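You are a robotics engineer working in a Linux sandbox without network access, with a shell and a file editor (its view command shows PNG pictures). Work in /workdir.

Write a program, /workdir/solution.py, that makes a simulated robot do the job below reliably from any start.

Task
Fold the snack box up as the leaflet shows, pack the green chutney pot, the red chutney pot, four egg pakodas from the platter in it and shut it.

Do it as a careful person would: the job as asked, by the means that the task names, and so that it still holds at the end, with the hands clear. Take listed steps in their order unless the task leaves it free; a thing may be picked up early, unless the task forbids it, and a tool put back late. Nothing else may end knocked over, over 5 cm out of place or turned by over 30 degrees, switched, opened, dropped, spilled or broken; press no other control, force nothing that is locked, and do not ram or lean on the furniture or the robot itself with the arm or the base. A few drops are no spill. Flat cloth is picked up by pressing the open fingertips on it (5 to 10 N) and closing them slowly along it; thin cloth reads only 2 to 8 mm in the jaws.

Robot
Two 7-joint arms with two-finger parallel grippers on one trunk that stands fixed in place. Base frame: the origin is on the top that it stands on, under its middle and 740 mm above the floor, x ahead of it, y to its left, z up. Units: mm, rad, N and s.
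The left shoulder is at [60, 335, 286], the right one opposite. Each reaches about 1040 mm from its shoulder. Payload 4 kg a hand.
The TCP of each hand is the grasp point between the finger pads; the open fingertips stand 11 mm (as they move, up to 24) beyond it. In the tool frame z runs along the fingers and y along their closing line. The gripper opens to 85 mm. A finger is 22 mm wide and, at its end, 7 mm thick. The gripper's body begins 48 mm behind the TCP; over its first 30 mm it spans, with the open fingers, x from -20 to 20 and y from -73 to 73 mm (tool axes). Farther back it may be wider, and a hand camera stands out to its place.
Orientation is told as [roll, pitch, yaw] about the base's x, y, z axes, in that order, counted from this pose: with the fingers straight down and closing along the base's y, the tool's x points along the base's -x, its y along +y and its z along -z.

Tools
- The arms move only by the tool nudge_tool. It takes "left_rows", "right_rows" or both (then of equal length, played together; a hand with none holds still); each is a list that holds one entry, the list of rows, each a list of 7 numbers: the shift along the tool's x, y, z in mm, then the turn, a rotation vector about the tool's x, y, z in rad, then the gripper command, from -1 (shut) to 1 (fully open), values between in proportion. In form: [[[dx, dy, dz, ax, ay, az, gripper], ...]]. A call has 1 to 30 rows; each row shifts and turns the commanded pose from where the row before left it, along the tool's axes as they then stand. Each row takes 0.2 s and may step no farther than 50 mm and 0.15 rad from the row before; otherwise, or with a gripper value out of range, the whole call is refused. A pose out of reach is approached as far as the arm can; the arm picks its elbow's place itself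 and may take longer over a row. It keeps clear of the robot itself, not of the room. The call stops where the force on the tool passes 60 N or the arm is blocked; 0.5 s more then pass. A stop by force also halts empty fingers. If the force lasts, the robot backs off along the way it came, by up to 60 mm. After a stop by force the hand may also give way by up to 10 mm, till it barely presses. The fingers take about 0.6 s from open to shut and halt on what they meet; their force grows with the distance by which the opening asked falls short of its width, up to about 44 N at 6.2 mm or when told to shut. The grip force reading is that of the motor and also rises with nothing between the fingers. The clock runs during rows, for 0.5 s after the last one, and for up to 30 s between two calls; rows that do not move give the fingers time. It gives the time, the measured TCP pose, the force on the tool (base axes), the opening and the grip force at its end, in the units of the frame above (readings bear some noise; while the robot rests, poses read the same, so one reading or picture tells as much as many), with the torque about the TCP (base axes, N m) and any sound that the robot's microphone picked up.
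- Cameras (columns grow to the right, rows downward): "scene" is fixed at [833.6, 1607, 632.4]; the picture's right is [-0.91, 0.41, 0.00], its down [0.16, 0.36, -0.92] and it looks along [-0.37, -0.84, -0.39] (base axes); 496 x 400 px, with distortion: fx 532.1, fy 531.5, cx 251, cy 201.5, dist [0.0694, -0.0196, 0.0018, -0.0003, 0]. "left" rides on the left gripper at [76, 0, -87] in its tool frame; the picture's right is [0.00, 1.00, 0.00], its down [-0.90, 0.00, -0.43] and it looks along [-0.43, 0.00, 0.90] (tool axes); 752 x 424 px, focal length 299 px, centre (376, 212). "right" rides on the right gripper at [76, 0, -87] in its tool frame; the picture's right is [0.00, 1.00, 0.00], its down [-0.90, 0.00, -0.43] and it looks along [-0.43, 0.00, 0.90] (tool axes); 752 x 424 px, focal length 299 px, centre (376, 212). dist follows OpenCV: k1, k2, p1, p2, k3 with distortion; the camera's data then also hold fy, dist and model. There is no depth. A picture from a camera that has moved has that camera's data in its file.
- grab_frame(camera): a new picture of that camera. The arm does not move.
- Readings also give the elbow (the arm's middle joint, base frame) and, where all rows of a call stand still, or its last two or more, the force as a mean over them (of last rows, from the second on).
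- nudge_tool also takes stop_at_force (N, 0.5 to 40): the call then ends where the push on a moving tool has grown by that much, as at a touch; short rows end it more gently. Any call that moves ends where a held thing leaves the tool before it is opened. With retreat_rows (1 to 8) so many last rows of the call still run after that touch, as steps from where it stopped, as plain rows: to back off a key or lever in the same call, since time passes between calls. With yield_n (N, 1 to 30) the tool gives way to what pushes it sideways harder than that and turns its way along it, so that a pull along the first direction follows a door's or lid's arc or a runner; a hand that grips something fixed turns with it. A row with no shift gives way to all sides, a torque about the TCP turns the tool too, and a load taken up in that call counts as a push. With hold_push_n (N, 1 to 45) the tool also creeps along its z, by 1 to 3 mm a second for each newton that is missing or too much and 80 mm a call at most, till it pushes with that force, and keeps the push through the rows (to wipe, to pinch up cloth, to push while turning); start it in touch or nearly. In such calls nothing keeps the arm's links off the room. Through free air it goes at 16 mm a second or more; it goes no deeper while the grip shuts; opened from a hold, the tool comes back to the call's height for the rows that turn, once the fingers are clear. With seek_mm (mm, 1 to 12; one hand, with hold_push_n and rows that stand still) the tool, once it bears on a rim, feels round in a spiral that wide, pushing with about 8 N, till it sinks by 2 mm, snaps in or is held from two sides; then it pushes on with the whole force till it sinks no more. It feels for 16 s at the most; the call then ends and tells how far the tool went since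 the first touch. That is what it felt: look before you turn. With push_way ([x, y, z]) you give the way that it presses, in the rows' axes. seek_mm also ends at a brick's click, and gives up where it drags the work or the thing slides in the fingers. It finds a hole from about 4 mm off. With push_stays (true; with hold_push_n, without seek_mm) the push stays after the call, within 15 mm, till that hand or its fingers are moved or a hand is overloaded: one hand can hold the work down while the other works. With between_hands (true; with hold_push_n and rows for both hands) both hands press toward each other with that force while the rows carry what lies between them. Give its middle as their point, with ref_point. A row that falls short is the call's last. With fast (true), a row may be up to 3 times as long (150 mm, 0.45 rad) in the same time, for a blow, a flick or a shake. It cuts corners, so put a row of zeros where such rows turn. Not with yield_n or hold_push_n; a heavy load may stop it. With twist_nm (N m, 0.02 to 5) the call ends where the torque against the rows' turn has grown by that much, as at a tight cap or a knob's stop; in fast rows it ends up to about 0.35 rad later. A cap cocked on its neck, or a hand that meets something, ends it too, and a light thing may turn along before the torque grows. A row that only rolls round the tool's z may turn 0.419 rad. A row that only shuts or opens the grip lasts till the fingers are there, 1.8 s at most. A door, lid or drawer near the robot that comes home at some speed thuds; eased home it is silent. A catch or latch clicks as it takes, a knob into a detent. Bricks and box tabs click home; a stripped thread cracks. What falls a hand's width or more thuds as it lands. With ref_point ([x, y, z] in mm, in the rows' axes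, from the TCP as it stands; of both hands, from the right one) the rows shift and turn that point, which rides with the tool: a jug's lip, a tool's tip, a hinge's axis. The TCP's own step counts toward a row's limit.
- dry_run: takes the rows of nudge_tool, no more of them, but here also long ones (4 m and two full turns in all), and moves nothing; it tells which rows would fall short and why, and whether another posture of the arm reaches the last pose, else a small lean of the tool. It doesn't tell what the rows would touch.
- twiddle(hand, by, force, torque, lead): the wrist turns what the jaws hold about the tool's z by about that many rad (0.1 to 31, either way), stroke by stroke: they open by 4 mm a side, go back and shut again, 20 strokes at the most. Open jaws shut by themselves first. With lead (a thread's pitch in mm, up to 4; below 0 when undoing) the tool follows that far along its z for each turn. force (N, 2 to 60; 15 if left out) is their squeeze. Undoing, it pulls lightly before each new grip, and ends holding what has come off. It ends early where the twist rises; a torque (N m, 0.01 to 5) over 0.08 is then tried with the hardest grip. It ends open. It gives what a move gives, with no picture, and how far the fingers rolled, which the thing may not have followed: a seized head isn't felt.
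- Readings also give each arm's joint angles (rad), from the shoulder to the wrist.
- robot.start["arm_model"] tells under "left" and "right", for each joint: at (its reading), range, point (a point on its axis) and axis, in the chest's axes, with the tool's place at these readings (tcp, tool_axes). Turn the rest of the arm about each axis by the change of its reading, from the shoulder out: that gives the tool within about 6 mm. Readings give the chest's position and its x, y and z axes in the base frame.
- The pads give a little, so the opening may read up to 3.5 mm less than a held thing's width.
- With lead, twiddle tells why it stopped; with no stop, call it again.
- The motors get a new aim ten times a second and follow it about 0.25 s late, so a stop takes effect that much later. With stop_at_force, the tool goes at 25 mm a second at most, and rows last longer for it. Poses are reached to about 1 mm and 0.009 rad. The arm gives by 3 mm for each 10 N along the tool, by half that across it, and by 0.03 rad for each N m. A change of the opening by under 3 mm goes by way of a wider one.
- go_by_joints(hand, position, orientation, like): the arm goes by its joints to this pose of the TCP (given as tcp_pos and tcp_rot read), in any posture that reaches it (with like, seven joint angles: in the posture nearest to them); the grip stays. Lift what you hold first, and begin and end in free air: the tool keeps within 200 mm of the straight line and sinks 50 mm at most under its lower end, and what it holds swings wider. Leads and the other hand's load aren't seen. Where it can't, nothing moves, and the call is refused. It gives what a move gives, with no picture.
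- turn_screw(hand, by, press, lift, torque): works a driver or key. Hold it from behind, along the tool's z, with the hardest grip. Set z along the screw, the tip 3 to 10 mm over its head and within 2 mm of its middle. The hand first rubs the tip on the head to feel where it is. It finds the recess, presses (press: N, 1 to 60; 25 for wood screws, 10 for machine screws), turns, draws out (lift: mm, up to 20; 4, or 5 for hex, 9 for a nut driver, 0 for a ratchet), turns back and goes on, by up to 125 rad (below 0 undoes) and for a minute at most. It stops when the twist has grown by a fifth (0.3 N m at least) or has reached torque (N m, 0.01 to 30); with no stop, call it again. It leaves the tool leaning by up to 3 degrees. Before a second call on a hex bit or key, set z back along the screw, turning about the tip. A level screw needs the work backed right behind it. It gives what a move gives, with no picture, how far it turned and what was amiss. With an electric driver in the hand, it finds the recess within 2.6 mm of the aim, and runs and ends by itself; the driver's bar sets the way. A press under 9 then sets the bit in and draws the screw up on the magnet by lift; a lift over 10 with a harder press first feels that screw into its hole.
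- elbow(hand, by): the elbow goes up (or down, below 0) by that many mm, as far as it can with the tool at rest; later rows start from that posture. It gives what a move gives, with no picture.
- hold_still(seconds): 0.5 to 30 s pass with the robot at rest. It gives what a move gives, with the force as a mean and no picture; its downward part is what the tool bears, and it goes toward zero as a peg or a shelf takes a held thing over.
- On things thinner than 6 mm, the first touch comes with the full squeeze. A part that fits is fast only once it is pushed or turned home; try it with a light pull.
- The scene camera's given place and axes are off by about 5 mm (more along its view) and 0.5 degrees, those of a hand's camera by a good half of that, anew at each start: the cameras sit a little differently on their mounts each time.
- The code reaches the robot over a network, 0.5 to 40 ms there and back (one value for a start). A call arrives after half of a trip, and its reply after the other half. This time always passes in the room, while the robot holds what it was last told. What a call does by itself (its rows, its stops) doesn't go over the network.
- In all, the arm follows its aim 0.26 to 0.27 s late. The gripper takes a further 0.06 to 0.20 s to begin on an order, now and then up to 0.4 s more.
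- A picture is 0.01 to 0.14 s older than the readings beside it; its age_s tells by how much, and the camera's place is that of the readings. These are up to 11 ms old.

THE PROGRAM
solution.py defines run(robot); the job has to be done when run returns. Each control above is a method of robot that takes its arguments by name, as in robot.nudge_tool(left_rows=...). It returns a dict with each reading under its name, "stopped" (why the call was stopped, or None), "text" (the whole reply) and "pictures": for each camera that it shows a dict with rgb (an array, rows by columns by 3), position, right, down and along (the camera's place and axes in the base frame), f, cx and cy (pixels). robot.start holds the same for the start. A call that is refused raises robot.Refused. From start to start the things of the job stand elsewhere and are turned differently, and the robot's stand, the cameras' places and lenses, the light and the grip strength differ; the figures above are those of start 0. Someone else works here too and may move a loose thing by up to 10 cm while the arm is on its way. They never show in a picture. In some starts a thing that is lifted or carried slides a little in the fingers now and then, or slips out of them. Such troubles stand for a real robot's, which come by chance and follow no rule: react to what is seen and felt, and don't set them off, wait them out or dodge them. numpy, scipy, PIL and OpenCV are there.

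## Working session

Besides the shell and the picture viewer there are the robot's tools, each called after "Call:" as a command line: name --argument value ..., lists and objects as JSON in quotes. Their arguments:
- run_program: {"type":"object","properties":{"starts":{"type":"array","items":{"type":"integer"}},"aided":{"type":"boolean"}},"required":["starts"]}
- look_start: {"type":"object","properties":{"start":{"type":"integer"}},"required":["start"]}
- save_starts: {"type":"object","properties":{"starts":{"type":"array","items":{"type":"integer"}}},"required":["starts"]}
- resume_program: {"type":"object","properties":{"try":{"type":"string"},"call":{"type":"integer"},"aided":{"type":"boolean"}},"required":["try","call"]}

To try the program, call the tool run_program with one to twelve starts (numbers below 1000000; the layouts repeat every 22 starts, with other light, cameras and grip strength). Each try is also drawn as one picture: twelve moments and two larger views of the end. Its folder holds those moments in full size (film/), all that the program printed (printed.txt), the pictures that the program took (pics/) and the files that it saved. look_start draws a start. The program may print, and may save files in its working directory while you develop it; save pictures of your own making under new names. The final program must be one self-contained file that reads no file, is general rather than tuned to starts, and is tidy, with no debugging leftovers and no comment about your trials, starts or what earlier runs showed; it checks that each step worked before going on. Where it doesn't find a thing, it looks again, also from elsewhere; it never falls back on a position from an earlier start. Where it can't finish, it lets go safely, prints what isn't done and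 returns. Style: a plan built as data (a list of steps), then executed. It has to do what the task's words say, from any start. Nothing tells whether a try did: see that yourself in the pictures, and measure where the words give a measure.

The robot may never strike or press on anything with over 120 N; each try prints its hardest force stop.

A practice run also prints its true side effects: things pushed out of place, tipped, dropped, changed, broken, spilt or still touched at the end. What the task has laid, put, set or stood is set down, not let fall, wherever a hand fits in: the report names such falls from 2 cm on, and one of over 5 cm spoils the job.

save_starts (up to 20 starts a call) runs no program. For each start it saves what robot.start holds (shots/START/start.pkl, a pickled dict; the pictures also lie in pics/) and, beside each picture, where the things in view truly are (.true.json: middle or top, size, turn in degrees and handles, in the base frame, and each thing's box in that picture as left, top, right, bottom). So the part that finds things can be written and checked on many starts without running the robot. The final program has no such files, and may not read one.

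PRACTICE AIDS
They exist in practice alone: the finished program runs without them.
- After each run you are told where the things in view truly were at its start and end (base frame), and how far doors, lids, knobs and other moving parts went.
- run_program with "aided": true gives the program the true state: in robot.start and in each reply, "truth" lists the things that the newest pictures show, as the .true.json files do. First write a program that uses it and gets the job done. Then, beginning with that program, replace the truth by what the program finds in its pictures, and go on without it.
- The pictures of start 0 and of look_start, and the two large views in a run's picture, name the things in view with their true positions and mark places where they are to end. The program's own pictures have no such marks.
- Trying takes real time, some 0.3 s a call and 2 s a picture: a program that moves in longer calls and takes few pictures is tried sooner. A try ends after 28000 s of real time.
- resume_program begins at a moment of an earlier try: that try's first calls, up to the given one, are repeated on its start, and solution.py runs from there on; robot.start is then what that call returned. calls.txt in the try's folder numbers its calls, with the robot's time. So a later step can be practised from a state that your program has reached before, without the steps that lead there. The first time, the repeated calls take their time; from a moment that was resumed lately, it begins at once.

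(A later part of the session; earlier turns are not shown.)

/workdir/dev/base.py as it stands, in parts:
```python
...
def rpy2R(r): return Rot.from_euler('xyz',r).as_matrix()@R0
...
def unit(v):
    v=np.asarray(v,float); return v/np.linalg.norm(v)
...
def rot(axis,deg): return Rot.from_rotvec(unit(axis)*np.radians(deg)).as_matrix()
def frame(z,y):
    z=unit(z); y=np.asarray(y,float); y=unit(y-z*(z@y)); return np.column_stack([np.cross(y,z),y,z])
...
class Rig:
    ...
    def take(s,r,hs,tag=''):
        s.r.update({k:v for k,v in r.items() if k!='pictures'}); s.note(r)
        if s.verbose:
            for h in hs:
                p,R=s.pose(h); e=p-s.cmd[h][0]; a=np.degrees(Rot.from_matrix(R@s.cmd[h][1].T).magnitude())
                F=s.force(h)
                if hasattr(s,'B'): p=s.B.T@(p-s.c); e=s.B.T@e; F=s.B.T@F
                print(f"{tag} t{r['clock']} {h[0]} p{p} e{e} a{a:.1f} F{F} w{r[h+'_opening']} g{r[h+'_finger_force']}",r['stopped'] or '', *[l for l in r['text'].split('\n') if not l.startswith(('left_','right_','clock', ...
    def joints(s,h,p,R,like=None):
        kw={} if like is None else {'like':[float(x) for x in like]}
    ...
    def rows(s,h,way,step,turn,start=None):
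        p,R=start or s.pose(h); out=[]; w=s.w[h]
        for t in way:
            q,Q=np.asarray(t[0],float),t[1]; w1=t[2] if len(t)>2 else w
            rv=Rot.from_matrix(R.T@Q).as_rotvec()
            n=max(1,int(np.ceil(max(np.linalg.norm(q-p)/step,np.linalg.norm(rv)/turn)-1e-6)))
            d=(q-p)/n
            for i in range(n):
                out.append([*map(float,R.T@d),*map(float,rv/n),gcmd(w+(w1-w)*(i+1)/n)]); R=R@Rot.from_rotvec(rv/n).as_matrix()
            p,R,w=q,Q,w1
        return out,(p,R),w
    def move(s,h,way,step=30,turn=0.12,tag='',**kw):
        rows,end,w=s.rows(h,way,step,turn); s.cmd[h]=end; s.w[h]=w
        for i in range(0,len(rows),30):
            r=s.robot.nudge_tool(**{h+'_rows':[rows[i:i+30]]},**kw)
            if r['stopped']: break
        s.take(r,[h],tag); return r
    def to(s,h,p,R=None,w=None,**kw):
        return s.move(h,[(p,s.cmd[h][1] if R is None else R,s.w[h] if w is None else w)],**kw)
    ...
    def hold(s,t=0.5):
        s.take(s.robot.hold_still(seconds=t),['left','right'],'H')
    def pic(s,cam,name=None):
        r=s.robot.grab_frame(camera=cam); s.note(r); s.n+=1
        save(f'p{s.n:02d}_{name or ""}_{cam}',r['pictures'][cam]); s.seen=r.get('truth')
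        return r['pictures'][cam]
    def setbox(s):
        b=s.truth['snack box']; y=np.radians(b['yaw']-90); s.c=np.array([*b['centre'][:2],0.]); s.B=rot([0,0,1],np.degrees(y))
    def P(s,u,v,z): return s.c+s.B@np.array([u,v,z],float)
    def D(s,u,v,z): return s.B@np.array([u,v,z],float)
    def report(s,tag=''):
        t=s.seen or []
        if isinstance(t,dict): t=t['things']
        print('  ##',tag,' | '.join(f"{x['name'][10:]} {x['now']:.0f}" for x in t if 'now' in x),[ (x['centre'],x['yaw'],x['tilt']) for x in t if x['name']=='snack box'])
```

Call:
run_program --starts '[22]' --aided true

```text
start 22: the program ran to its end; ended at 21 s after 19 calls; force stops 0; side effects: none; picture: runs/005_start22/film.png
truly, at the start (base frame, mm): snack box middle [215.0, 420.0, 2.0], turned 130.0 degrees; green chutney pot middle [513.0, 670.0, 26.0], turned 56.0 degrees; snack box inside top [214.0, 418.0, 3.0], turned 130.0 degrees; red chutney pot middle [557.0, 735.0, 26.0], turned 56.0 degrees; egg pakoda middle [583.0, 623.0, 25.0], turned 16.0 degrees; egg pakoda middle [646.0, 581.0, 25.0], turned -124.0 degrees; egg pakoda middle [626.0, 688.0, 25.0], turned 86.0 degrees; egg pakoda middle [689.0, 646.0, 25.0], turned -54.0 degrees; snack box left front ear middle [378.0, 408.0, 2.0], turned to -0.0 degrees (shut 90.0, open 0.0); snack box inner wall middle [351.0, 533.0, 2.0], turned to -0.0 degrees (shut 90.0, open 0.0); snack box wall top middle [329.0, 514.0, 2.0], turned to -0.0 degrees (shut 90.0, open 0.0); snack box front wall middle [306.0, 495.0, 2.0], turned to -0.0 degrees (shut 90.0, open 0.0); platter middle [600.0, 659.0, 6.0], turned 56.0 degrees; snack box left side middle [287.0, 333.0, 2.0], turned to 0.0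 degrees (shut 90.0, open 0.0); snack box right front ear middle [233.0, 582.0, 2.0], turned to -0.0 degrees (shut 90.0, open 0.0); snack box leaflet middle [343.0, 121.0, 133.0], turned -140.0 degrees
truly, at the end (base frame, mm): snack box middle [236.0, 435.0, 2.0], turned 130.0 degrees; green chutney pot middle [513.0, 670.0, 26.0], turned 56.0 degrees; snack box inside top [235.0, 434.0, 3.0], turned 130.0 degrees; red chutney pot middle [557.0, 735.0, 26.0], turned 56.0 degrees; egg pakoda middle [583.0, 623.0, 25.0], turned 16.0 degrees; egg pakoda middle [646.0, 581.0, 25.0], turned -124.0 degrees; egg pakoda middle [626.0, 688.0, 25.0], turned 86.0 degrees; egg pakoda middle [689.0, 646.0, 25.0], turned -54.0 degrees; snack box front wall middle [327.0, 511.0, 2.0], turned to -0.0 degrees (shut 90.0, open 0.0); snack box wall top middle [350.0, 530.0, 2.0], turned to 0.1 degrees (shut 90.0, open 0.0); snack box inner wall middle [373.0, 549.0, 2.0], turned to 0.0 degrees (shut 90.0, open 0.0); snack box right front ear middle [254.0, 597.0, 2.0], turned to 0.0 degrees (shut 90.0, open 0.0); snack box left front ear middle [398.0, 423.0, 2.0], turned to 0.0 degrees (shut 90.0, open 0.0); snack box right side middle [164.0, 522.0, 2.0], turned to 0.0 degrees (shut 90.0, open 0.0); snack box left side middle [308.0, 348.0, 2.0], turned to 0.0 degrees (shut 90.0, open 0.0); snack box back wall middle [145.0, 360.0, 2.0], turned to -0.0 degrees (shut 90.0, open 0.0)
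truly, parts that move: snack box left front ear turns from 90 (shut) to 0 (open) degrees: -0 at the start, -0 to -0 on the way, 0 at the end; snack box inner wall turns from 90 (shut) to 0 (open) degrees: -0 at the start, -0 to -0 on the way, 0 at the end; snack box wall top turns from 90 (shut) to 0 (open) degrees: -0 at the start, -0 to 0.1 on the way, 0.1 at the end; snack box front wall turns from 90 (shut) to 0 (open) degrees: -0 at the start, -0 to -0 on the way, -0 at the end; snack box left side turns from 90 (shut) to 0 (open) degrees: 0 at the start, 0 to 0 on the way, 0 at the end; snack box right front ear turns from 90 (shut) to 0 (open) degrees: -0 at the start, -0 to -0 on the way, 0 at the end; snack box right side turns from 90 (shut) to 0 (open) degrees: 0 at the start, 0 to 0 on the way, 0 at the end; snack box back wall turns from 90 (shut) to 0 (open) degrees: -0 at the start, -0 to -0 on the way, -0 at the end
[-0.2 -0.4  0.5] w0.1 g22.6 
H t6.3 r p[-321.8 -615.   244.2] e[0. 0. 0.] a0.0 F[ 0.2 -0.1  0.6] w85.4 g0.1 
H t8.8 l p[61.5  0.5 26.6] e[ 1.5  0.5 26.6] a0.3 F[0.6 0.1 0.4] w0.1 g21.9 
H t8.8 r p[-321.8 -615.   244.2] e[0. 0. 0.] a0.0 F[-1.2  0.2  0.2] w85.4 g0.0 
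 t9.6 l p[61.5  0.6 26.5] e[-0.   0.1  0.9] a0.5 F[0.4 0.8 3.5] w0.1 g22.1  left joints allow a turn about the tool's z of: [6.283, -0.698]
H t10.6 l p[61.5  0.6 26.5] e[-0.   0.1  0.9] a0.5 F[ 0.8 -0.   3.8] w0.1 g21.7 
H t10.6 r p[-321.9 -615.   244.2] e[-0.1  0.1  0. ] a0.0 F[ 0.2  0.2 -0.7] w85.4 g0.2 
G t11.7 l p[61.5  0.6 26.5] e[-0.   0.1  0.9] a0.5 F[ 0.8 -0.   4. ] w0.1 g22.0  left joints allow a turn about the tool's z of: [6.283, -0.698]
G t12.9 l p[61.5  0.6 26.5] e[-0.   0.1  0.9] a0.5 F[0.3 0.1 3.9] w0.1 g22.0  left joints allow a turn about the tool's z of: [6.283, -0.698]
 t13.6 l p[61.4  0.4 26.4] e[-0.1 -0.2  0.9] a0.2 F[1.2 2.  6.6] w0.1 g22.2  left joints allow a turn about the tool's z of: [6.283, -0.873]
H t14.6 l p[61.4  0.4 26.4] e[-0.1 -0.2  0.9] a0.2 F[1.2 1.  7.6] w0.1 g22.1 
H t14.6 r p[-322.  -615.   244.2] e[-0.1 -0.   0. ] a0.0 F[ 0.  -0.4 -0.2] w85.4 g0.1 
  ##  front wall 0 | wall top -0 | inner wall -0 | right front ear 0 | left front ear 0 | right side 0 | left side 0 | back wall 0 | right back ear 0 [([215.0, 419.0, 2.0], 130.0, 0)]
 t16.0 l p[81.  -0.1 26.9] e[-0.4 -0.5  0.5] a0.3 F[ 0.3  0.2 -0.3] w0.1 g25.4  left joints allow a turn about the tool's z of: [6.283, -1.047]
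3.61372971534729
 t17.3 l p[101.5   0.4  27. ] e[0.5 0.4 0.1] a0.2 F[-1.7  1.1  4.3] w0.1 g21.8  left joints allow a turn about the tool's z of: [6.283, -1.047]
3.8118479251861572
 t18.6 l p[121.2  -0.3  26.7] e[-0.3 -0.6 -0.3] a0.3 F[-2.1  0.3  3.7] w0.1 g21.9  left joints allow a turn about the tool's z of: [6.283, -1.047]
3.6340982913970947
 t20.0 l p[141.2   0.6  26.6] e[ 0.   0.8 -0.1] a0.2 F[-1.3  0.6  4.8] w0.1 g22.7  left joints allow a turn about the tool's z of: [6.283, -1.047]
3.1577069759368896
  ##  front wall -0 | wall top 0 | inner wall 0 | right front ear 0 | left front ear 0 | right side 0 | left side 0 | back wall -0 | right back ear 0 [([236.0, 435.0, 2.0], 130.0, 0)]
 t21.4 l p[142.5  -0.7 124.7] e[ 1.3 -1.2 -1.9] a0.1 F[0.3 0.1 0.1] w0.1 g24.6  left joints allow a turn about the tool's z of: [6.283, -1.222]
  ##  front wall -0 | wall top 0 | inner wall 0 | right front ear 0 | left front ear 0 | right side 0 | left side 0 | back wall -0 [([236.0, 435.0, 2.0], 130.0, 0)]
```

```bash
cd /workdir/runs/005_start22; ls pics; head -12 printed.txt; cat calls.txt
```

```text
000_left.json
000_left.png
000_right.json
000_right.png
000_scene.json
000_scene.png
014_scene.json
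014_scene.png
020_scene.json
020_scene.png
022_scene.json
022_scene.png
 t2.4 l p[ 58.9  -0.3 119.8] e[-1.1 -0.3 -0.2] a0.3 F[-0.1 -0.3  0.2] w0.1 g24.6  left joints allow a turn about the tool's z of: [6.283, -1.571]
 t3.5 l p[61.3  0.4 39.4] e[ 1.3  0.4 -0.6] a0.5 F[-0.9  0.3  0.3] w0.1 g24.4  left joints allow a turn about the tool's z of: [6.283, -0.873]
 t5.3 l p[61.3  0.7 26.6] e[ 1.3  0.7 26.6] a0.3 F[-0.1  0.3  0.8] w0.1 g22.1 stopped in row 6 (left hand): the force on the tool changed by as much as was asked; the commanded pose now lies on the row's line, as far along as the tool got left joints allow a turn about the tool's z of: [6.283, -0.698] stopped in row 6 (left hand): the force on the tool changed by as much as was asked; the commanded pose now lies on the row's line, as far along as the tool got
H t6.3 l p[61.5  0.5 26.6] e[ 1.5  0.5 26.6] a0.3 F[-0.2 -0.4  0.5] w0.1 g22.6 
H t6.3 r p[-321.8 -615.   244.2] e[0. 0. 0.] a0.0 F[ 0.2 -0.1  0.6] w85.4 g0.1 
H t8.8 l p[61.5  0.5 26.6] e[ 1.5  0.5 26.6] a0.3 F[0.6 0.1 0.4] w0.1 g21.9 
H t8.8 r p[-321.8 -615.   244.2] e[0. 0. 0.] a0.0 F[-1.2  0.2  0.2] w85.4 g0.0 
 t9.6 l p[61.5  0.6 26.5] e[-0.   0.1  0.9] a0.5 F[0.4 0.8 3.5] w0.1 g22.1  left joints allow a turn about the tool's z of: [6.283, -0.698]
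H t10.6 l p[61.5  0.6 26.5] e[-0.   0.1  0.9] a0.5 F[ 0.8 -0.   3.8] w0.1 g21.7 
H t10.6 r p[-321.9 -615.   244.2] e[-0.1  0.1  0. ] a0.0 F[ 0.2  0.2 -0.7] w85.4 g0.2 
G t11.7 l p[61.5  0.6 26.5] e[-0.   0.1  0.9] a0.5 F[ 0.8 -0.   4. ] w0.1 g22.0  left joints allow a turn about the tool's z of: [6.283, -0.698]
G t12.9 l p[61.5  0.6 26.5] e[-0.   0.1  0.9] a0.5 F[0.3 0.1 3.9] w0.1 g22.0  left joints allow a turn about the tool's z of: [6.283, -0.698]
1 2.4 s nudge_tool
2 3.5 s nudge_tool
3 5.3 s nudge_tool
4 6.3 s hold_still
5 8.8 s hold_still
6 9.6 s nudge_tool
7 10.6 s hold_still
8 11.7 s nudge_tool
9 12.9 s nudge_tool
10 13.6 s nudge_tool
11 14.6 s hold_still
12 14.6 s grab_frame
13 16.0 s nudge_tool
14 17.3 s nudge_tool
15 18.6 s nudge_tool
16 20.0 s nudge_tool
17 20.0 s grab_frame
18 21.4 s nudge_tool
19 21.4 s grab_frame
```

View /workdir/runs/005_start22/film.png

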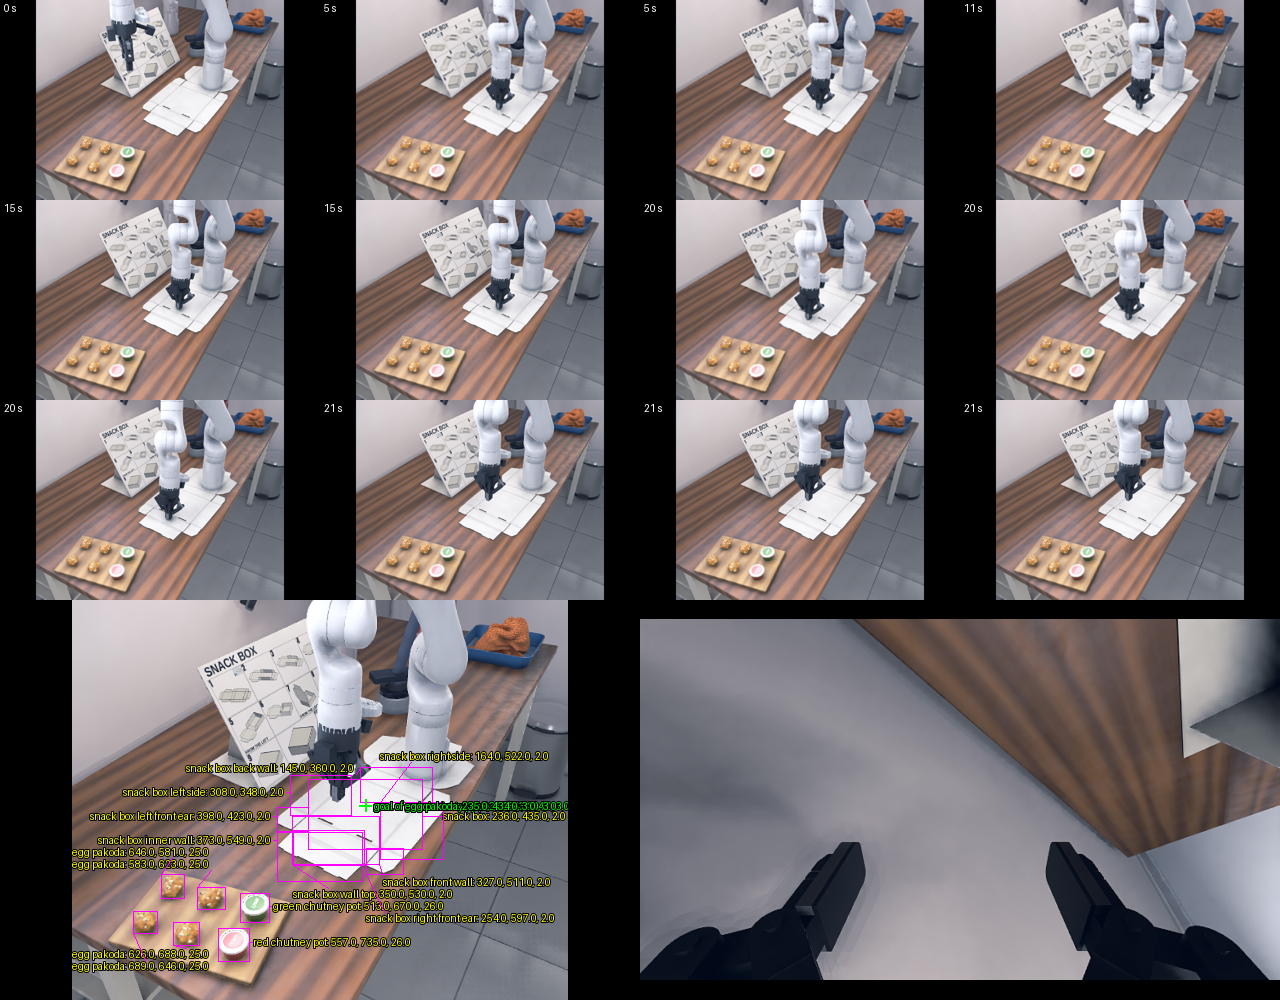

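```bash
cd /workdir; python3 - <<'E'
s=open('dev/base.py').read()
s=s.replace("p,R=start or s.pose(h); out=[]","p,R=start or s.cmd[h]; out=[]")
s=s.replace("""        rows,end,w=s.rows(h,way,step,turn); s.cmd[h]=end; s.w[h]=w
""","""        p0=s.cmd[h][0]; rows,end,w=s.rows(h,way,step,turn); s.cmd[h]=end; s.w[h]=w
""")
s=s.replace("""        s.take(r,[h],tag); return r
""","""        if r['stopped'] or 'hold_push_n' in kw:
            q=np.array(r[h+'_tcp_pos'])
            if len(way)==1 and 'stop_at_force' in kw:
                d=unit(end[0]-p0); s.cmd[h]=(p0+d*(d@(q-p0)),end[1])
            else: s.cmd[h]=(q,rpy2R(r[h+'_tcp_rot']))
        s.take(r,[h],tag); return r
""")
s=s.replace("r['stopped'] or '', *[l for l in r['text'].split('\\n') if not l.startswith(('left_','right_','clock','chest'))])","(r['stopped'] or '')[:60], *[l[:150] for l in r['text'].split('\\n') if not l.startswith(('left_','right_','clock','chest','stopped','left joints','right joints'))],f'[{time.time()-T0:.0f}]')")
s+='''
T0=time.time()
def tip(w): return 23.6-(56.84-np.sqrt(57.06**2-(w/2-5)**2))
'''
open('dev/base.py','w').write(s)
E
cat > dev/sheet.py <<'E'
import sys,glob,cv2,numpy as np,os
d=sorted(glob.glob('/workdir/runs/*'),key=os.path.getmtime)[-1] if len(sys.argv)<2 or sys.argv[1]=='-' else glob.glob('/workdir/runs/'+sys.argv[1]+'*')[0]
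pat=sys.argv[2] if len(sys.argv)>2 else ''
cols=int(sys.argv[3]) if len(sys.argv)>3 else 3
fs=sorted(glob.glob(d+'/p[0-9]*'+pat+'*.png'))
if len(sys.argv)>4: a,b=map(int,sys.argv[4].split(':')); fs=fs[a:b]
W,H=560,316
ims=[]
for f in fs:
    a=cv2.imread(f)
    if a.shape[1]==496:
        a=a[60:340]
    a=cv2.resize(a,(W,H),interpolation=cv2.INTER_AREA); a=(255*(a/255.)**1.0).astype(np.uint8)
    cv2.putText(a,os.path.basename(f)[:-4],(3,14),0,0.5,(0,0,255),1); ims.append(a)
while len(ims)%cols: ims.append(ims[0]*0)
cv2.imwrite('/workdir/dev/sheet.png',np.vstack([np.hstack(ims[i:i+cols]) for i in range(0,len(ims),cols)]))
print(d,len(fs))
E
cat > solution.py <<'E'
import sys,os
sys.path.insert(0,'/workdir/dev')
from base import *
def run(robot):
    g=Rig(robot); g.setbox(); L='left'
    R=frame([0,0,-1],g.D(0,1,0))
    g.to(L,g.P(75,0,120),R,85)
    for w in (85,70,55,30):
        g.to(L,g.P(75,0,tip(w)+9),w=w)
        g.to(L,g.P(75,0,0),stop_at_force=3,step=2); print(w,tip(w)+3.2)
        g.to(L,g.cmd[L][0]-[0,0,1.5])
        g.to(L,g.P(75,0,40))
    # right side wall; A inside
    def pose(vA,zA,w,deg,u=60):
        Q=rot(g.D(1,0,0),deg)@R
        return g.P(u,vA,zA)+Q@np.array([0,w/2,-tip(w)]),Q,w
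    g.move(L,[pose(80,15,66,-2)])
    g.move(L,[pose(80,1.0,66,-2)],step=5)
    g.pic(L); g.report()
    g.move(L,[pose(80,1.0,62,-2)])
    g.move(L,[pose(80,1.0,57,-2)])
    g.pic(L); g.report()
    for a in (10,25,40):
        g.move(L,[pose(80,1.0,57,a)],turn=0.07)
        g.pic(L); g.report()
E
```

```text
(no output)
```

Call:
run_program --starts '[22]' --aided true

```text
start 22: the program ran to its end; ended at 30 s after 29 calls; force stops 0; side effects: wj box is still touched; picture: runs/006_start22/film.png
truly, at the start (base frame, mm): snack box middle [215.0, 420.0, 2.0], turned 130.0 degrees; green chutney pot middle [513.0, 670.0, 26.0], turned 56.0 degrees; snack box inside top [214.0, 418.0, 3.0], turned 130.0 degrees; red chutney pot middle [557.0, 735.0, 26.0], turned 56.0 degrees; egg pakoda middle [583.0, 623.0, 25.0], turned 16.0 degrees; egg pakoda middle [646.0, 581.0, 25.0], turned -124.0 degrees; egg pakoda middle [626.0, 688.0, 25.0], turned 86.0 degrees; egg pakoda middle [689.0, 646.0, 25.0], turned -54.0 degrees; snack box left front ear middle [378.0, 408.0, 2.0], turned to -0.0 degrees (shut 90.0, open 0.0); snack box inner wall middle [351.0, 533.0, 2.0], turned to -0.0 degrees (shut 90.0, open 0.0); snack box wall top middle [329.0, 514.0, 2.0], turned to -0.0 degrees (shut 90.0, open 0.0); snack box front wall middle [306.0, 495.0, 2.0], turned to -0.0 degrees (shut 90.0, open 0.0); platter middle [600.0, 659.0, 6.0], turned 56.0 degrees; snack box left side middle [287.0, 333.0, 2.0], turned to 0.0 degrees (shut 90.0, open 0.0); snack box right front ear middle [233.0, 582.0, 2.0], turned to -0.0 degrees (shut 90.0, open 0.0); snack box leaflet middle [343.0, 121.0, 133.0], turned -140.0 degrees
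truly, at the end (base frame, mm): snack box middle [216.0, 420.0, 2.0], turned 130.0 degrees; green chutney pot middle [513.0, 670.0, 26.0], turned 56.0 degrees; red chutney pot middle [557.0, 735.0, 26.0], turned 56.0 degrees; egg pakoda middle [583.0, 623.0, 25.0], turned 16.0 degrees; egg pakoda middle [646.0, 581.0, 25.0], turned -124.0 degrees; egg pakoda middle [626.0, 688.0, 25.0], turned 86.0 degrees; egg pakoda middle [689.0, 646.0, 25.0], turned -54.0 degrees; snack box right front ear middle [234.0, 582.0, 2.0], turned to 0.0 degrees (shut 90.0, open 0.0); snack box right side middle [144.0, 506.0, 2.0], turned to 1.2 degrees (shut 90.0, open 0.0); snack box front wall middle [307.0, 496.0, 2.0], turned to 0.0 degrees (shut 90.0, open 0.0); snack box wall top middle [330.0, 515.0, 2.0], turned to -0.0 degrees (shut 90.0, open 0.0); snack box inner wall middle [353.0, 534.0, 2.0], turned to -0.0 degrees (shut 90.0, open 0.0); snack box right back ear middle [54.0, 431.0, 2.0], turned to 0.0 degrees (shut 90.0, open 0.0); snack box back wall middle [126.0, 344.0, 2.0], turned to 0.0 degrees (shut 90.0, open 0.0); snack box left front ear middle [379.0, 408.0, 2.0], turned to 0.0 degrees (shut 90.0, open 0.0); snack box left side middle [289.0, 333.0, 2.0], turned to 0.0 degrees (shut 90.0, open 0.0)
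truly, parts that move: snack box left front ear turns from 90 (shut) to 0 (open) degrees: -0 at the start, -0 to -0 on the way, 0 at the end; snack box inner wall turns from 90 (shut) to 0 (open) degrees: -0 at the start, -0 to -0 on the way, -0 at the end; snack box wall top turns from 90 (shut) to 0 (open) degrees: -0 at the start, -0 to -0 on the way, -0 at the end; snack box front wall turns from 90 (shut) to 0 (open) degrees: -0 at the start, -0 to -0 on the way, 0 at the end; snack box left side turns from 90 (shut) to 0 (open) degrees: 0 at the start, 0 to 0 on the way, 0 at the end; snack box right front ear turns from 90 (shut) to 0 (open) degrees: -0 at the start, -0 to -0 on the way, 0 at the end; snack box right side turns from 90 (shut) to 0 (open) degrees: 0 at the start, 0 to 1.2 on the way, 1.2 at the end; snack box back wall turns from 90 (shut) to 0 (open) degrees: -0 at the start, -0 to -0 on the way, 0 at the end
5.5 g0.2 stopped in row 4 (left hand): the force on the tool changed  [24]
55 22.396567393375395
 t14.4 l p[75.3 -0.2 22.5] e[ 0.3 -0.2  1.3] a0.2 F[0.1 1.  6.7] w55.7 g1.2  [25]
 t15.2 l p[75.8 -0.8 39.4] e[ 0.8 -0.8 -0.6] a0.2 F[ 0.9 -1.4  0.2] w55.3 g0.1  [27]
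 t16.4 l p[74.8 -0.8 31.4] e[-0.2 -0.8 -0.5] a0.2 F[ 0.6 -0.2  0.6] w30.4 g0.0  [28]
 t17.9 l p[74.8 -0.8 26.4] e[-0.2 -0.8  0. ] a0.2 F[-0.8 -0.2  0.6] w30.4 g0.0 stopped in row 4 (left hand): the force on the tool changed  [31]
30 26.136895606645975
 t18.6 l p[74.8 -0.8 26.3] e[-0.2 -0.8  1.4] a0.2 F[-0.6 -0.8  7.4] w30.4 g0.2  [33]
 t19.3 l p[74.9  0.6 39.6] e[-0.1  0.6 -0.4] a0.2 F[0.5 0.4 0.8] w30.4 g0.0  [35]
 t20.8 l p[ 60.2 113.4  31.6] e[ 0.2 -0.1  1.3] a0.2 F[-0.6  0.8 -0.8] w66.8 g0.1  [37]
 t21.9 l p[ 59.9 113.4  18.5] e[-0.1 -0.1  2.2] a0.3 F[-0.1 -0.   9.2] w67.3 g1.7  [39]
  ##  right front ear 0 | right side 0 | front wall 0 | wall top -0 | inner wall -0 | right back ear 0 | back wall 0 | left front ear 0 [([215.0, 419.0, 2.0], 130.0, 0)]
 t23.3 l p[ 60.  112.2  19.6] e[-0.   0.6  2.1] a0.3 F[-1.3  2.2  8.6] w62.8 g2.8  [45]
 t24.5 l p[ 60.1 110.3  20.6] e[0.1 1.2 1.8] a0.3 F[-0.5  1.1  8.1] w58.6 g4.5  [47]
  ##  right front ear 0 | right side 0 | front wall 0 | wall top -0 | inner wall -0 | right back ear 0 | back wall 0 | left front ear 0 [([215.0, 419.0, 2.0], 130.0, 0)]
 t27.8 l p[ 61.1 105.3  24. ] e[0. 0. 0.] a0.0 F[-0.7  0.3 -0.4] w70.0 g2.7 stopped in row 3 (left hand): the held thing left the tool;  [57]
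  ##  right front ear 0 | right side 1 | front wall 0 | wall top -0 | inner wall -0 | right back ear 0 | back wall -0 | left front ear 0 [([216.0, 418.0, 2.0], 130.0, 0)]
 t28.9 l p[ 60.5 104.3  26.4] e[ 0.5  6.4 -3.6] a17.1 F[-1.   0.1  4.5] w57.7 g0.2  left hand out of reach, approached as far as the arm can: row 2 (row 2: joint 4, 7 at its end (1 is at the shoulder); short by 2.0 mm and 0.052 rad) [61]
  ##  right front ear 0 | right side 1 | front wall 0 | wall top -0 | inner wall -0 | right back ear 0 | back wall 0 | left front ear 0 [([216.0, 419.0, 2.0], 130.0, 0)]
 t30.1 l p[ 62.7 101.5  30. ] e[ 2.7 11.7 -3.7] a24.7 F[-1.1 -0.2  3.3] w57.7 g0.0  left hand out of reach, approached as far as the arm can: row 3 (row 3: joint 4, 7 at its end (1 is at the shoulder); short by 3.0 mm and 0.07 rad) [64]
  ##  right front ear 0 | right side 1 | front wall 0 | wall top -0 | inner wall -0 | right back ear 0 | back wall 0 | left front ear 0 [([216.0, 420.0, 2.0], 130.0, 0)]
```

```bash
cd /workdir; python3 dev/sheet.py; cat $(ls -d runs/* | tail -1)/printed.txt | head -22
```

```text
/workdir/runs/006_start22 5
 t2.4 l p[ 73.2  -1.5 118.5] e[-1.8 -1.5 -1.5] a0.2 F[ 0.3 -0.1  0.1] w85.2 g0.1  [3]
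 t3.8 l p[73.6 -0.7 18.3] e[-1.4 -0.7 -0.5] a0.2 F[-0.4 -0.7 -0.1] w85.2 g0.1  [5]
 t5.2 l p[75.   0.  13.6] e[-0.  0.  0.] a0.1 F[0.3 0.2 1.1] w85.2 g0.8 stopped in row 4 (left hand): the force on the tool changed  [8]
85 12.96690177169241
 t5.9 l p[74.6 -0.4 13.6] e[-0.4 -0.4  1.5] a0.2 F[1.  1.2 3.7] w85.2 g0.1  [10]
 t6.7 l p[74.8  0.8 40.6] e[-0.2  0.8  0.6] a0.3 F[ 0.5 -0.4 -1. ] w85.2 g0.1  [12]
 t8.0 l p[74.7  0.1 25. ] e[-0.3  0.1  0.7] a0.3 F[-0.1  0.1  0.7] w70.5 g0.0  [13]
 t9.6 l p[74.4  0.5 19.2] e[-0.6  0.5  0. ] a0.2 F[0.3 0.2 2. ] w70.5 g0.3 stopped in row 5 (left hand): the force on the tool changed  [16]
70 18.49703328387511
 t10.3 l p[74.4  0.4 19. ] e[-0.6  0.4  1.3] a0.2 F[0.4 0.2 4.1] w70.8 g1.2  [18]
 t11.0 l p[75.4 -0.2 40.1] e[ 0.4 -0.2  0.1] a0.4 F[0.6 1.  0.2] w70.3 g0.0  [20]
 t12.3 l p[75.   0.1 28.2] e[0.  0.1 0. ] a0.2 F[ 0.3  0.2 -0.3] w55.5 g0.2  [22]
 t13.7 l p[75.4 -0.1 22.7] e[ 0.4 -0.1  0. ] a0.2 F[-0.3 -1.  -0.1] w55.5 g0.2 stopped in row 4 (left hand): the force on the tool changed  [24]
55 22.396567393375395
 t14.4 l p[75.3 -0.2 22.5] e[ 0.3 -0.2  1.3] a0.2 F[0.1 1.  6.7] w55.7 g1.2  [25]
 t15.2 l p[75.8 -0.8 39.4] e[ 0.8 -0.8 -0.6] a0.2 F[ 0.9 -1.4  0.2] w55.3 g0.1  [27]
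 t16.4 l p[74.8 -0.8 31.4] e[-0.2 -0.8 -0.5] a0.2 F[ 0.6 -0.2  0.6] w30.4 g0.0  [28]
 t17.9 l p[74.8 -0.8 26.4] e[-0.2 -0.8  0. ] a0.2 F[-0.8 -0.2  0.6] w30.4 g0.0 stopped in row 4 (left hand): the force on the tool changed  [31]
30 26.136895606645975
 t18.6 l p[74.8 -0.8 26.3] e[-0.2 -0.8  1.4] a0.2 F[-0.6 -0.8  7.4] w30.4 g0.2  [33]
 t19.3 l p[74.9  0.6 39.6] e[-0.1  0.6 -0.4] a0.2 F[0.5 0.4 0.8] w30.4 g0.0  [35]
 t20.8 l p[ 60.2 113.4  31.6] e[ 0.2 -0.1  1.3] a0.2 F[-0.6  0.8 -0.8] w66.8 g0.1  [37]
```

View /workdir/dev/sheet.png

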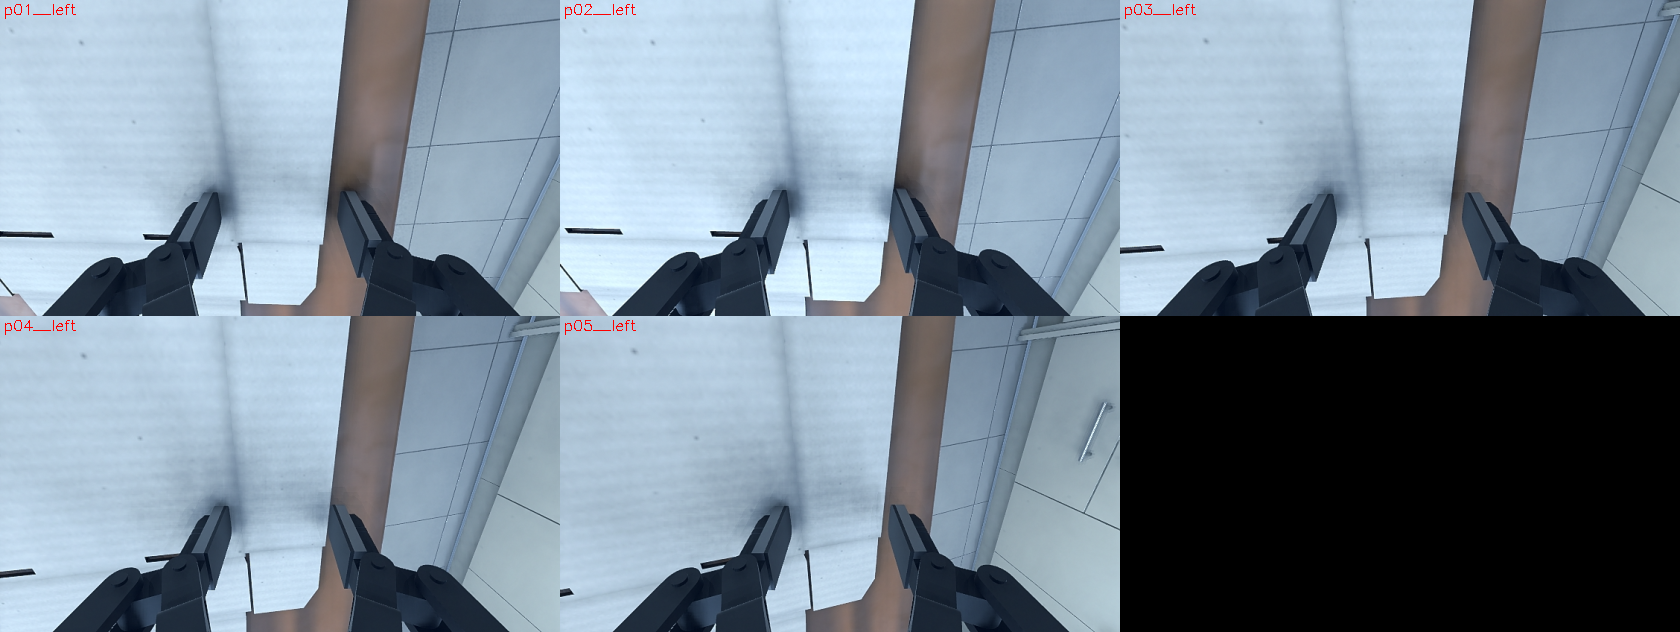

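```bash
cd /workdir; python3 - <<'E'
s=open('dev/base.py').read()
s=s.replace("def tip(w): return 23.6-(56.84-np.sqrt(57.06**2-(w/2-5)**2))","def tip(w): return 23.7-(57.06-np.sqrt(57.06**2-(w/2-6.5)**2))")
open('dev/base.py','w').write(s)
E
cat > solution.py <<'E'
import sys,os
sys.path.insert(0,'/workdir/dev')
from base import *
def run(robot):
    g=Rig(robot); g.setbox(); L='left'; Rr='right'
    RL=rot(g.D(0,1,0),25)@frame([0,0,-1],g.D(0,-1,0))
    tl=g.P(70,10,3.2)-RL[:,2]*tip(0)+[0,0,4.6]
    RR=frame([0,0,-1],g.D(-1,0,0))
    print('cam side',g.B.T@RR[:,0],g.B.T@RL[:,0])
    def pose(v,z): return g.P(-20,v-11,z+tip(0)),RR,0
    g.to(Rr,pose(-150,150)[0],RR,0)
    g.to(L,tl+[0,0,150],RL,0)
    g.to(L,tl+[0,0,8]); g.to(L,tl-[0,0,5],stop_at_force=3,step=2); g.to(L,g.cmd[L][0]-[0,0,4])
    g.move(Rr,[pose(-145,10)]); g.move(Rr,[pose(-145,0.8)],step=4)
    g.to(Rr,pose(-130,0.8)[0],stop_at_force=3,step=2)
    g.move(Rr,[pose(-137.5,0.8)]); g.hold()
    g.pic(Rr); g.report()
    arc=lambda r,a:(-86.5-r*np.cos(np.radians(a)),0.8+r*np.sin(np.radians(a)))
    for a0,a1 in((0,10),(10,25),(25,45)):
        g.move(Rr,[pose(*arc(51,a)) for a in np.linspace(a0,a1,5)[1:]]); g.hold()
        g.pic(Rr); g.report()
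    for a in (70,90):
        g.move(Rr,[pose(-86.5-53*np.cos(np.radians(a))-1.6,36)],step=5); g.hold()
        g.pic(Rr); g.report()
    for a in (90,115,140):
        if a>90:
            g.move(Rr,[pose(-88,38)]+[pose(*arc(42,b)) for b in np.linspace(90,a,5)[1:]],step=8); g.hold()
            g.pic(Rr); g.report()
        g.move(Rr,[pose(-90,40),pose(-145,15)],step=10)
        g.pic(Rr); g.report('free')
        g.hold(5)
        g.pic(Rr); g.report('free 5 s')
E
```

```text
(no output)
```

Call:
run_program --starts '[4]' --aided true

```text
start 4: the program ran to its end; ended at 84 s after 45 calls; force stops 0; side effects: wj box leaflet is still touched; picture: runs/007_start4/film.png
truly, at the start (base frame, mm): snack box middle [162.0, -58.0, 2.0], turned 170.0 degrees; green chutney pot middle [326.0, 332.0, 26.0], turned -70.0 degrees; snack box inside top [161.0, -60.0, 3.0], turned 170.0 degrees; red chutney pot middle [353.0, 259.0, 26.0], turned -70.0 degrees; egg pakoda middle [274.0, 230.0, 25.0], turned -40.0 degrees; egg pakoda middle [176.0, 278.0, 25.0], turned 110.0 degrees; egg pakoda middle [202.0, 204.0, 25.0], turned 180.0 degrees; egg pakoda middle [247.0, 304.0, 25.0], turned -110.0 degrees; snack box leaflet middle [448.0, -194.0, 133.0], turned -100.0 degrees; snack box left front ear middle [293.0, 38.0, 2.0], turned to -0.0 degrees (shut 90.0, open 0.0); snack box left side middle [273.0, -77.0, 2.0], turned to 0.0 degrees (shut 90.0, open 0.0); snack box front wall middle [182.0, 59.0, 2.0], turned to -0.0 degrees (shut 90.0, open 0.0); snack box wall top middle [187.0, 88.0, 2.0], turned to -0.0 degrees (shut 90.0, open 0.0); snack box inner wall middle [192.0, 117.0, 2.0], turned to -0.0 degrees (shut 90.0, open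 0.0); snack box left back ear middle [253.0, -193.0, 2.0], turned to 0.0 degrees (shut 90.0, open 0.0); platter middle [266.0, 269.0, 6.0], turned -70.0 degrees
truly, at the end (base frame, mm): snack box middle [162.0, -58.0, 2.0], turned 170.0 degrees; green chutney pot middle [326.0, 332.0, 26.0], turned -70.0 degrees; snack box inside top [161.0, -60.0, 3.0], turned 170.0 degrees; red chutney pot middle [353.0, 259.0, 26.0], turned -70.0 degrees; egg pakoda middle [274.0, 230.0, 25.0], turned -40.0 degrees; egg pakoda middle [176.0, 278.0, 25.0], turned 110.0 degrees; egg pakoda middle [202.0, 204.0, 25.0], turned 180.0 degrees; egg pakoda middle [247.0, 304.0, 25.0], turned -110.0 degrees; snack box front wall middle [182.0, 59.0, 2.0], turned to -0.0 degrees (shut 90.0, open 0.0); snack box wall top middle [187.0, 88.0, 2.0], turned to -0.0 degrees (shut 90.0, open 0.0); snack box inner wall middle [192.0, 117.0, 2.0], turned to -0.0 degrees (shut 90.0, open 0.0); snack box left side middle [273.0, -77.0, 2.0], turned to 0.0 degrees (shut 90.0, open 0.0); snack box right front ear middle [71.0, 77.0, 2.0], turned to -0.0 degrees (shut 90.0, open 0.0); snack box left front ear middle [293.0, 38.0, 2.0], turned to -0.0 degrees (shut 90.0, open 0.0); snack box right side middle [50.0, -38.0, 2.0], turned to 0.0 degrees (shut 90.0, open 0.0); snack box leaflet middle [461.0, -142.0, 133.0], turned -96.0 degrees
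truly, parts that move: snack box left front ear turns from 90 (shut) to 0 (open) degrees: -0 at the start, -0 to -0 on the way, -0 at the end; snack box left side turns from 90 (shut) to 0 (open) degrees: 0 at the start, 0 to 0 on the way, 0 at the end; snack box front wall turns from 90 (shut) to 0 (open) degrees: -0 at the start, -0 to -0 on the way, -0 at the end; snack box wall top turns from 90 (shut) to 0 (open) degrees: -0 at the start, -0 to -0 on the way, -0 at the end; snack box inner wall turns from 90 (shut) to 0 (open) degrees: -0 at the start, -0 to -0 on the way, -0 at the end; snack box left back ear turns from 90 (shut) to 0 (open) degrees: 0 at the start, 0 to 0 on the way, 0 at the end; snack box back wall turns from 90 (shut) to 0 (open) degrees: -0 at the start, -0 to -0 on the way, -0 at the end; snack box right front ear turns from 90 (shut) to 0 (open) degrees: -0 at the start, -0 to -0 on the way, -0 at the end
] w0.0 g17.2  the right upper arm leant on something, up to 45 N hardest press of base, trunk or arm so far: 83 N stops so far: 7 [115]
  ## free front wall -0 | wall top -0 | inner wall -0 | left side 0 | right front ear -0 | left front ear -0 | right side 0 [([162.0, -58.0, 2.0], 170.0, 0)]
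H t70.9 l p[76.6  5.5 50.1] e[-3.2 -4.5 30.2] a0.9 F[-0.3  0.1 -0.8] w0.0 g18.4  the right upper arm leant on something, up to 44 N hardest press of base, trunk or arm so far: 83 N stops so far: 7 [126]
H t70.9 r p[ -19.2 -160.5  108.2] e[ 0.8 -4.5 69.9] a38.0 F[-0.3  0.   0.3] w0.0 g17.7  the right upper arm leant on something, up to 44 N hardest press of base, trunk or arm so far: 83 N stops so far: 7 [126]
  ## free 5 s front wall -0 | wall top -0 | inner wall -0 | left side 0 | right front ear -0 | left front ear -0 | right side 0 [([162.0, -58.0, 2.0], 170.0, 0)]
 t74.7 r p[ 30.9 -79.3  99.7] e[ 50.9 -14.   48.6] a37.4 F[-0.6  0.7  0.6] w0.0 g17.7  the right upper arm leant on something, up to 42 N hardest press of base, trunk or arm so far: 83 N stops so far: 7 [133]
H t75.7 l p[76.6  5.5 50. ] e[-3.2 -4.5 30.1] a0.9 F[0.7 0.5 0.3] w0.0 g18.1  hardest press of base, trunk or arm so far: 83 N stops so far: 7 [134]
H t75.7 r p[ 31.  -79.6 100. ] e[ 51.  -14.3  48.9] a37.3 F[ 0.1  0.5 -0.2] w0.0 g17.9  hardest press of base, trunk or arm so far: 83 N stops so far: 7 [134]
  ##  front wall -0 | wall top -0 | left side 0 | inner wall -0 | right front ear -0 | left front ear -0 | right side 0 | left back ear 0 [([162.0, -58.0, 2.0], 170.0, 0)]
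 t78.5 r p[ -21.5 -161.6  107. ] e[-1.5 -5.6 68.7] a38.0 F[-0.6 -0.6 -0.8] w0.0 g16.8  the right upper arm leant on something, up to 40 N hardest press of base, trunk or arm so far: 83 N stops so far: 7 [140]
  ## free front wall -0 | wall top -0 | inner wall -0 | left side 0 | right front ear -0 | left front ear -0 | right side 0 [([162.0, -58.0, 2.0], 170.0, 0)]
H t84.0 l p[76.6  5.5 50.1] e[-3.2 -4.5 30.2] a0.9 F[-0.2 -0.6 -1. ] w0.0 g18.7  the right upper arm leant on something, up to 39 N hardest press of base, trunk or arm so far: 83 N stops so far: 7 [152]
H t84.0 r p[ -19.8 -159.6  106.6] e[ 0.2 -3.6 68.3] a37.8 F[ 0.5  0.3 -0.7] w0.0 g17.6  the right upper arm leant on something, up to 39 N hardest press of base, trunk or arm so far: 83 N stops so far: 7 [152]
  ## free 5 s front wall -0 | wall top -0 | inner wall -0 | left side 0 | right front ear -0 | left front ear -0 | right side 0 [([162.0, -58.0, 2.0], 170.0, 0)]
```

```bash
cd /workdir; python3 dev/sheet.py; cat $(ls -d runs/* | tail -1)/printed.txt | grep -v '^H.* l p' | cut -c1-170| head -36
```

```text
/workdir/runs/007_start4 14
cam side [-0. -1.  0.] [ 0.9  0.  -0.4]
 t4.5 r p[  15.7 -172.5  217.4] e[ 35.7 -11.5  44.1] a55.5 F[-0.4 -0.5 -0.3] w24.0 g0.2  right hand out of reach, approached as far as the arm can: row 18 (row 18: joint 
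 t8.9 l p[ 80.   10.8 180.6] e[0.2 0.8 1.7] a0.1 F[0.2 0.4 0.5] w0.0 g18.4  [10]
 t12.3 l p[77.9  7.1 67.8] e[-1.9 -2.9 30.9] a0.2 F[ 0.2 -0.2 -0.1] w0.0 g19.1  left hand out of reach, approached as far as the arm can: row 5 (row 5: joint 4 at its end
 t14.4 l p[77.   5.9 54.2] e[-2.9 -4.1 30.3] a0.9 F[ 0.2 -1.4 -1.5] w0.0 g18.2  [17]
 t15.3 l p[76.5  5.5 49.9] e[-3.3 -4.5 30. ] a0.9 F[ 1.  -0.4  0.7] w0.0 g19.1  [19]
 t17.8 r p[  25.3 -173.6  105.9] e[0. 0. 0.] a0.0 F[1.  0.4 0.4] w0.0 g17.4 stopped in row 5 (right hand): the arm was blocked (upper ar the right upper arm leant on some
 t19.6 r p[  22.4 -181.3  129.9] e[0. 0. 0.] a0.0 F[ 0.8 -0.5 -0.3] w0.0 g17.6 stopped in row 3 (right hand): the arm was blocked (upper ar right hand out of reach, appro
 t33.8 r p[ -16.8 -153.4   35. ] e[-2.  -7.4 -2. ] a2.8 F[-0.4  0.6 -0.2] w0.0 g17.1 stopped in row 30 (right hand): the arm was blocked (upper a the right upper arm lean
 t35.7 r p[ -17.4 -167.5   45.7] e[0. 0. 0.] a0.0 F[1.4 0.5 0. ] w0.0 g17.5 stopped in row 3 (right hand): the arm was blocked (upper ar right hand out of reach, approach
H t36.7 r p[ -17.4 -167.5   45.8] e[0.  0.  0.1] a0.1 F[-0.2  0.1 -0.5] w0.0 g17.3  hardest press of base, trunk or arm so far: 83 N stops so far: 4 [54]
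  ##  front wall -0 | left side 0 | wall top -0 | inner wall -0 | left back ear 0 | right front ear -0 | left front ear -0 | right side 0 [([162.0, -58.0, 2.0], 170.0, 0)
 t38.5 r p[ -17.6 -175.6   71.9] e[0. 0. 0.] a0.0 F[ 0.4 -0.1 -0.5] w0.0 g17.7 stopped in row 2 (right hand): the arm was blocked (upper ar right hand out of reach, appro
H t39.5 r p[ -17.7 -175.7   71.8] e[-0.1 -0.1 -0.1] a0.1 F[-0.5  0.  -0.2] w0.0 g17.2  hardest press of base, trunk or arm so far: 83 N stops so far: 5 [60]
  ##  front wall -0 | wall top -0 | left side 0 | inner wall -0 | right front ear -0 | left front ear -0 | left back ear 0 | right side 0 [([162.0, -58.0, 2.0], 170.0, 0)
 t41.3 r p[ -16.5 -183.9   98.1] e[0. 0. 0.] a0.0 F[ 0.1  0.8 -0.4] w0.0 g17.4 stopped in row 1 (right hand): the arm was blocked (upper ar right hand out of reach, appro
H t42.3 r p[ -16.5 -183.9   98.1] e[0. 0. 0.] a0.1 F[-0.3  0.2  0.5] w0.0 g17.5  hardest press of base, trunk or arm so far: 83 N stops so far: 6 [66]
  ##  front wall -0 | wall top -0 | inner wall -0 | left side 0 | right front ear -0 | left front ear -0 | right side 0 [([162.0, -58.0, 2.0], 170.0, 0)]
 t44.0 r p[ -16.6 -189.   123.2] e[0. 0. 0.] a0.0 F[-0.1 -0.3 -0.3] w0.0 g17.3 stopped in row 2 (right hand): the arm was blocked (upper ar right hand out of reach, appro
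H t45.1 r p[ -16.8 -189.1  122.9] e[-0.2 -0.1 -0.3] a0.1 F[-1.2 -0.4 -0.6] w0.0 g17.8  hardest press of base, trunk or arm so far: 83 N stops so far: 7 [71]
  ##  front wall -0 | wall top -0 | inner wall -0 | right front ear -0 | left front ear -0 | right side 0 | left side 0 [([162.0, -58.0, 2.0], 170.0, 0)]
 t48.5 r p[ -18.9 -159.1  109.8] e[  1.1 -41.9  50.5] a37.8 F[0.3 0.1 0.1] w0.0 g17.6  right hand out of reach, approached as far as the arm can: row 14 (row 14: joint 6,
H t49.5 r p[ -18.7 -159.   109.9] e[  1.3 -41.7  50.6] a37.8 F[ 0.1 -0.4  0. ] w0.0 g17.3  the right upper arm leant on something, up to 40 N hardest press of base, trunk
  ##  front wall -0 | wall top -0 | inner wall -0 | left side 0 | right front ear -0 | left front ear -0 | right side 0 [([162.0, -58.0, 2.0], 170.0, 0)]
 t50.8 r p[  -9.  -140.6  102.1] e[ 11.  -41.5  42.8] a37.1 F[0.2 0.3 0.6] w0.0 g17.5  the right upper arm leant on something, up to 40 N hardest press of base, trunk or 
H t51.8 r p[  -9.1 -140.4  101.9] e[ 10.9 -41.3  42.6] a37.1 F[ 0.2  0.2 -0.6] w0.0 g17.2  hardest press of base, trunk or arm so far: 83 N stops so far: 7 [87]
  ##  front wall -0 | wall top -0 | left side 0 | inner wall -0 | right front ear -0 | left front ear -0 | right side 0 | left back ear 0 [([162.0, -58.0, 2.0], 170.0, 0)
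 t53.2 r p[ -19.8 -162.2  108.5] e[ 0.2 -6.2 70.2] a38.2 F[-0.8 -0.5 -0.4] w0.0 g17.6  right hand out of reach, approached as far as the arm can: row 4 (row 4: joint 6, 7
  ## free front wall -0 | wall top -0 | inner wall -0 | left side 0 | right front ear -0 | left front ear -0 | right side 0 [([162.0, -58.0, 2.0], 170.0, 0)]
H t58.8 r p[ -18.4 -161.2  108.3] e[ 1.6 -5.2 70. ] a38.0 F[ 0.4 -0.3 -0.6] w0.0 g17.4  the right upper arm leant on something, up to 49 N hardest press of base, trunk or
  ## free 5 s front wall -0 | wall top -0 | inner wall -0 | left side 0 | right front ear -0 | left front ear -0 | right side 0 [([162.0, -58.0, 2.0], 170.0, 0)]
 t61.8 r p[ 21.6 -88.2 112.9] e[41.6 -8.4 50.7] a37.4 F[ 0.1 -0.6  0.6] w0.0 g17.6  the right upper arm leant on something, up to 48 N hardest press of base, trunk or arm
H t62.8 r p[ 21.5 -88.3 112.8] e[41.5 -8.6 50.6] a37.3 F[0.  0.9 0.9] w0.0 g17.5  hardest press of base, trunk or arm so far: 83 N stops so far: 7 [110]
  ##  front wall -0 | wall top -0 | inner wall -0 | left side 0 | right front ear -0 | left front ear -0 | right side 0 | left back ear 0 [([162.0, -58.0, 2.0], 170.0, 0)
 t65.3 r p[ -19.8 -161.7  108.8] e[ 0.2 -5.7 70.5] a38.1 F[ 2.   0.6 -0.3] w0.0 g17.2  the right upper arm leant on something, up to 45 N hardest press of base, trunk or 
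  ## free front wall -0 | wall top -0 | inner wall -0 | left side 0 | right front ear -0 | left front ear -0 | right side 0 [([162.0, -58.0, 2.0], 170.0, 0)]
```

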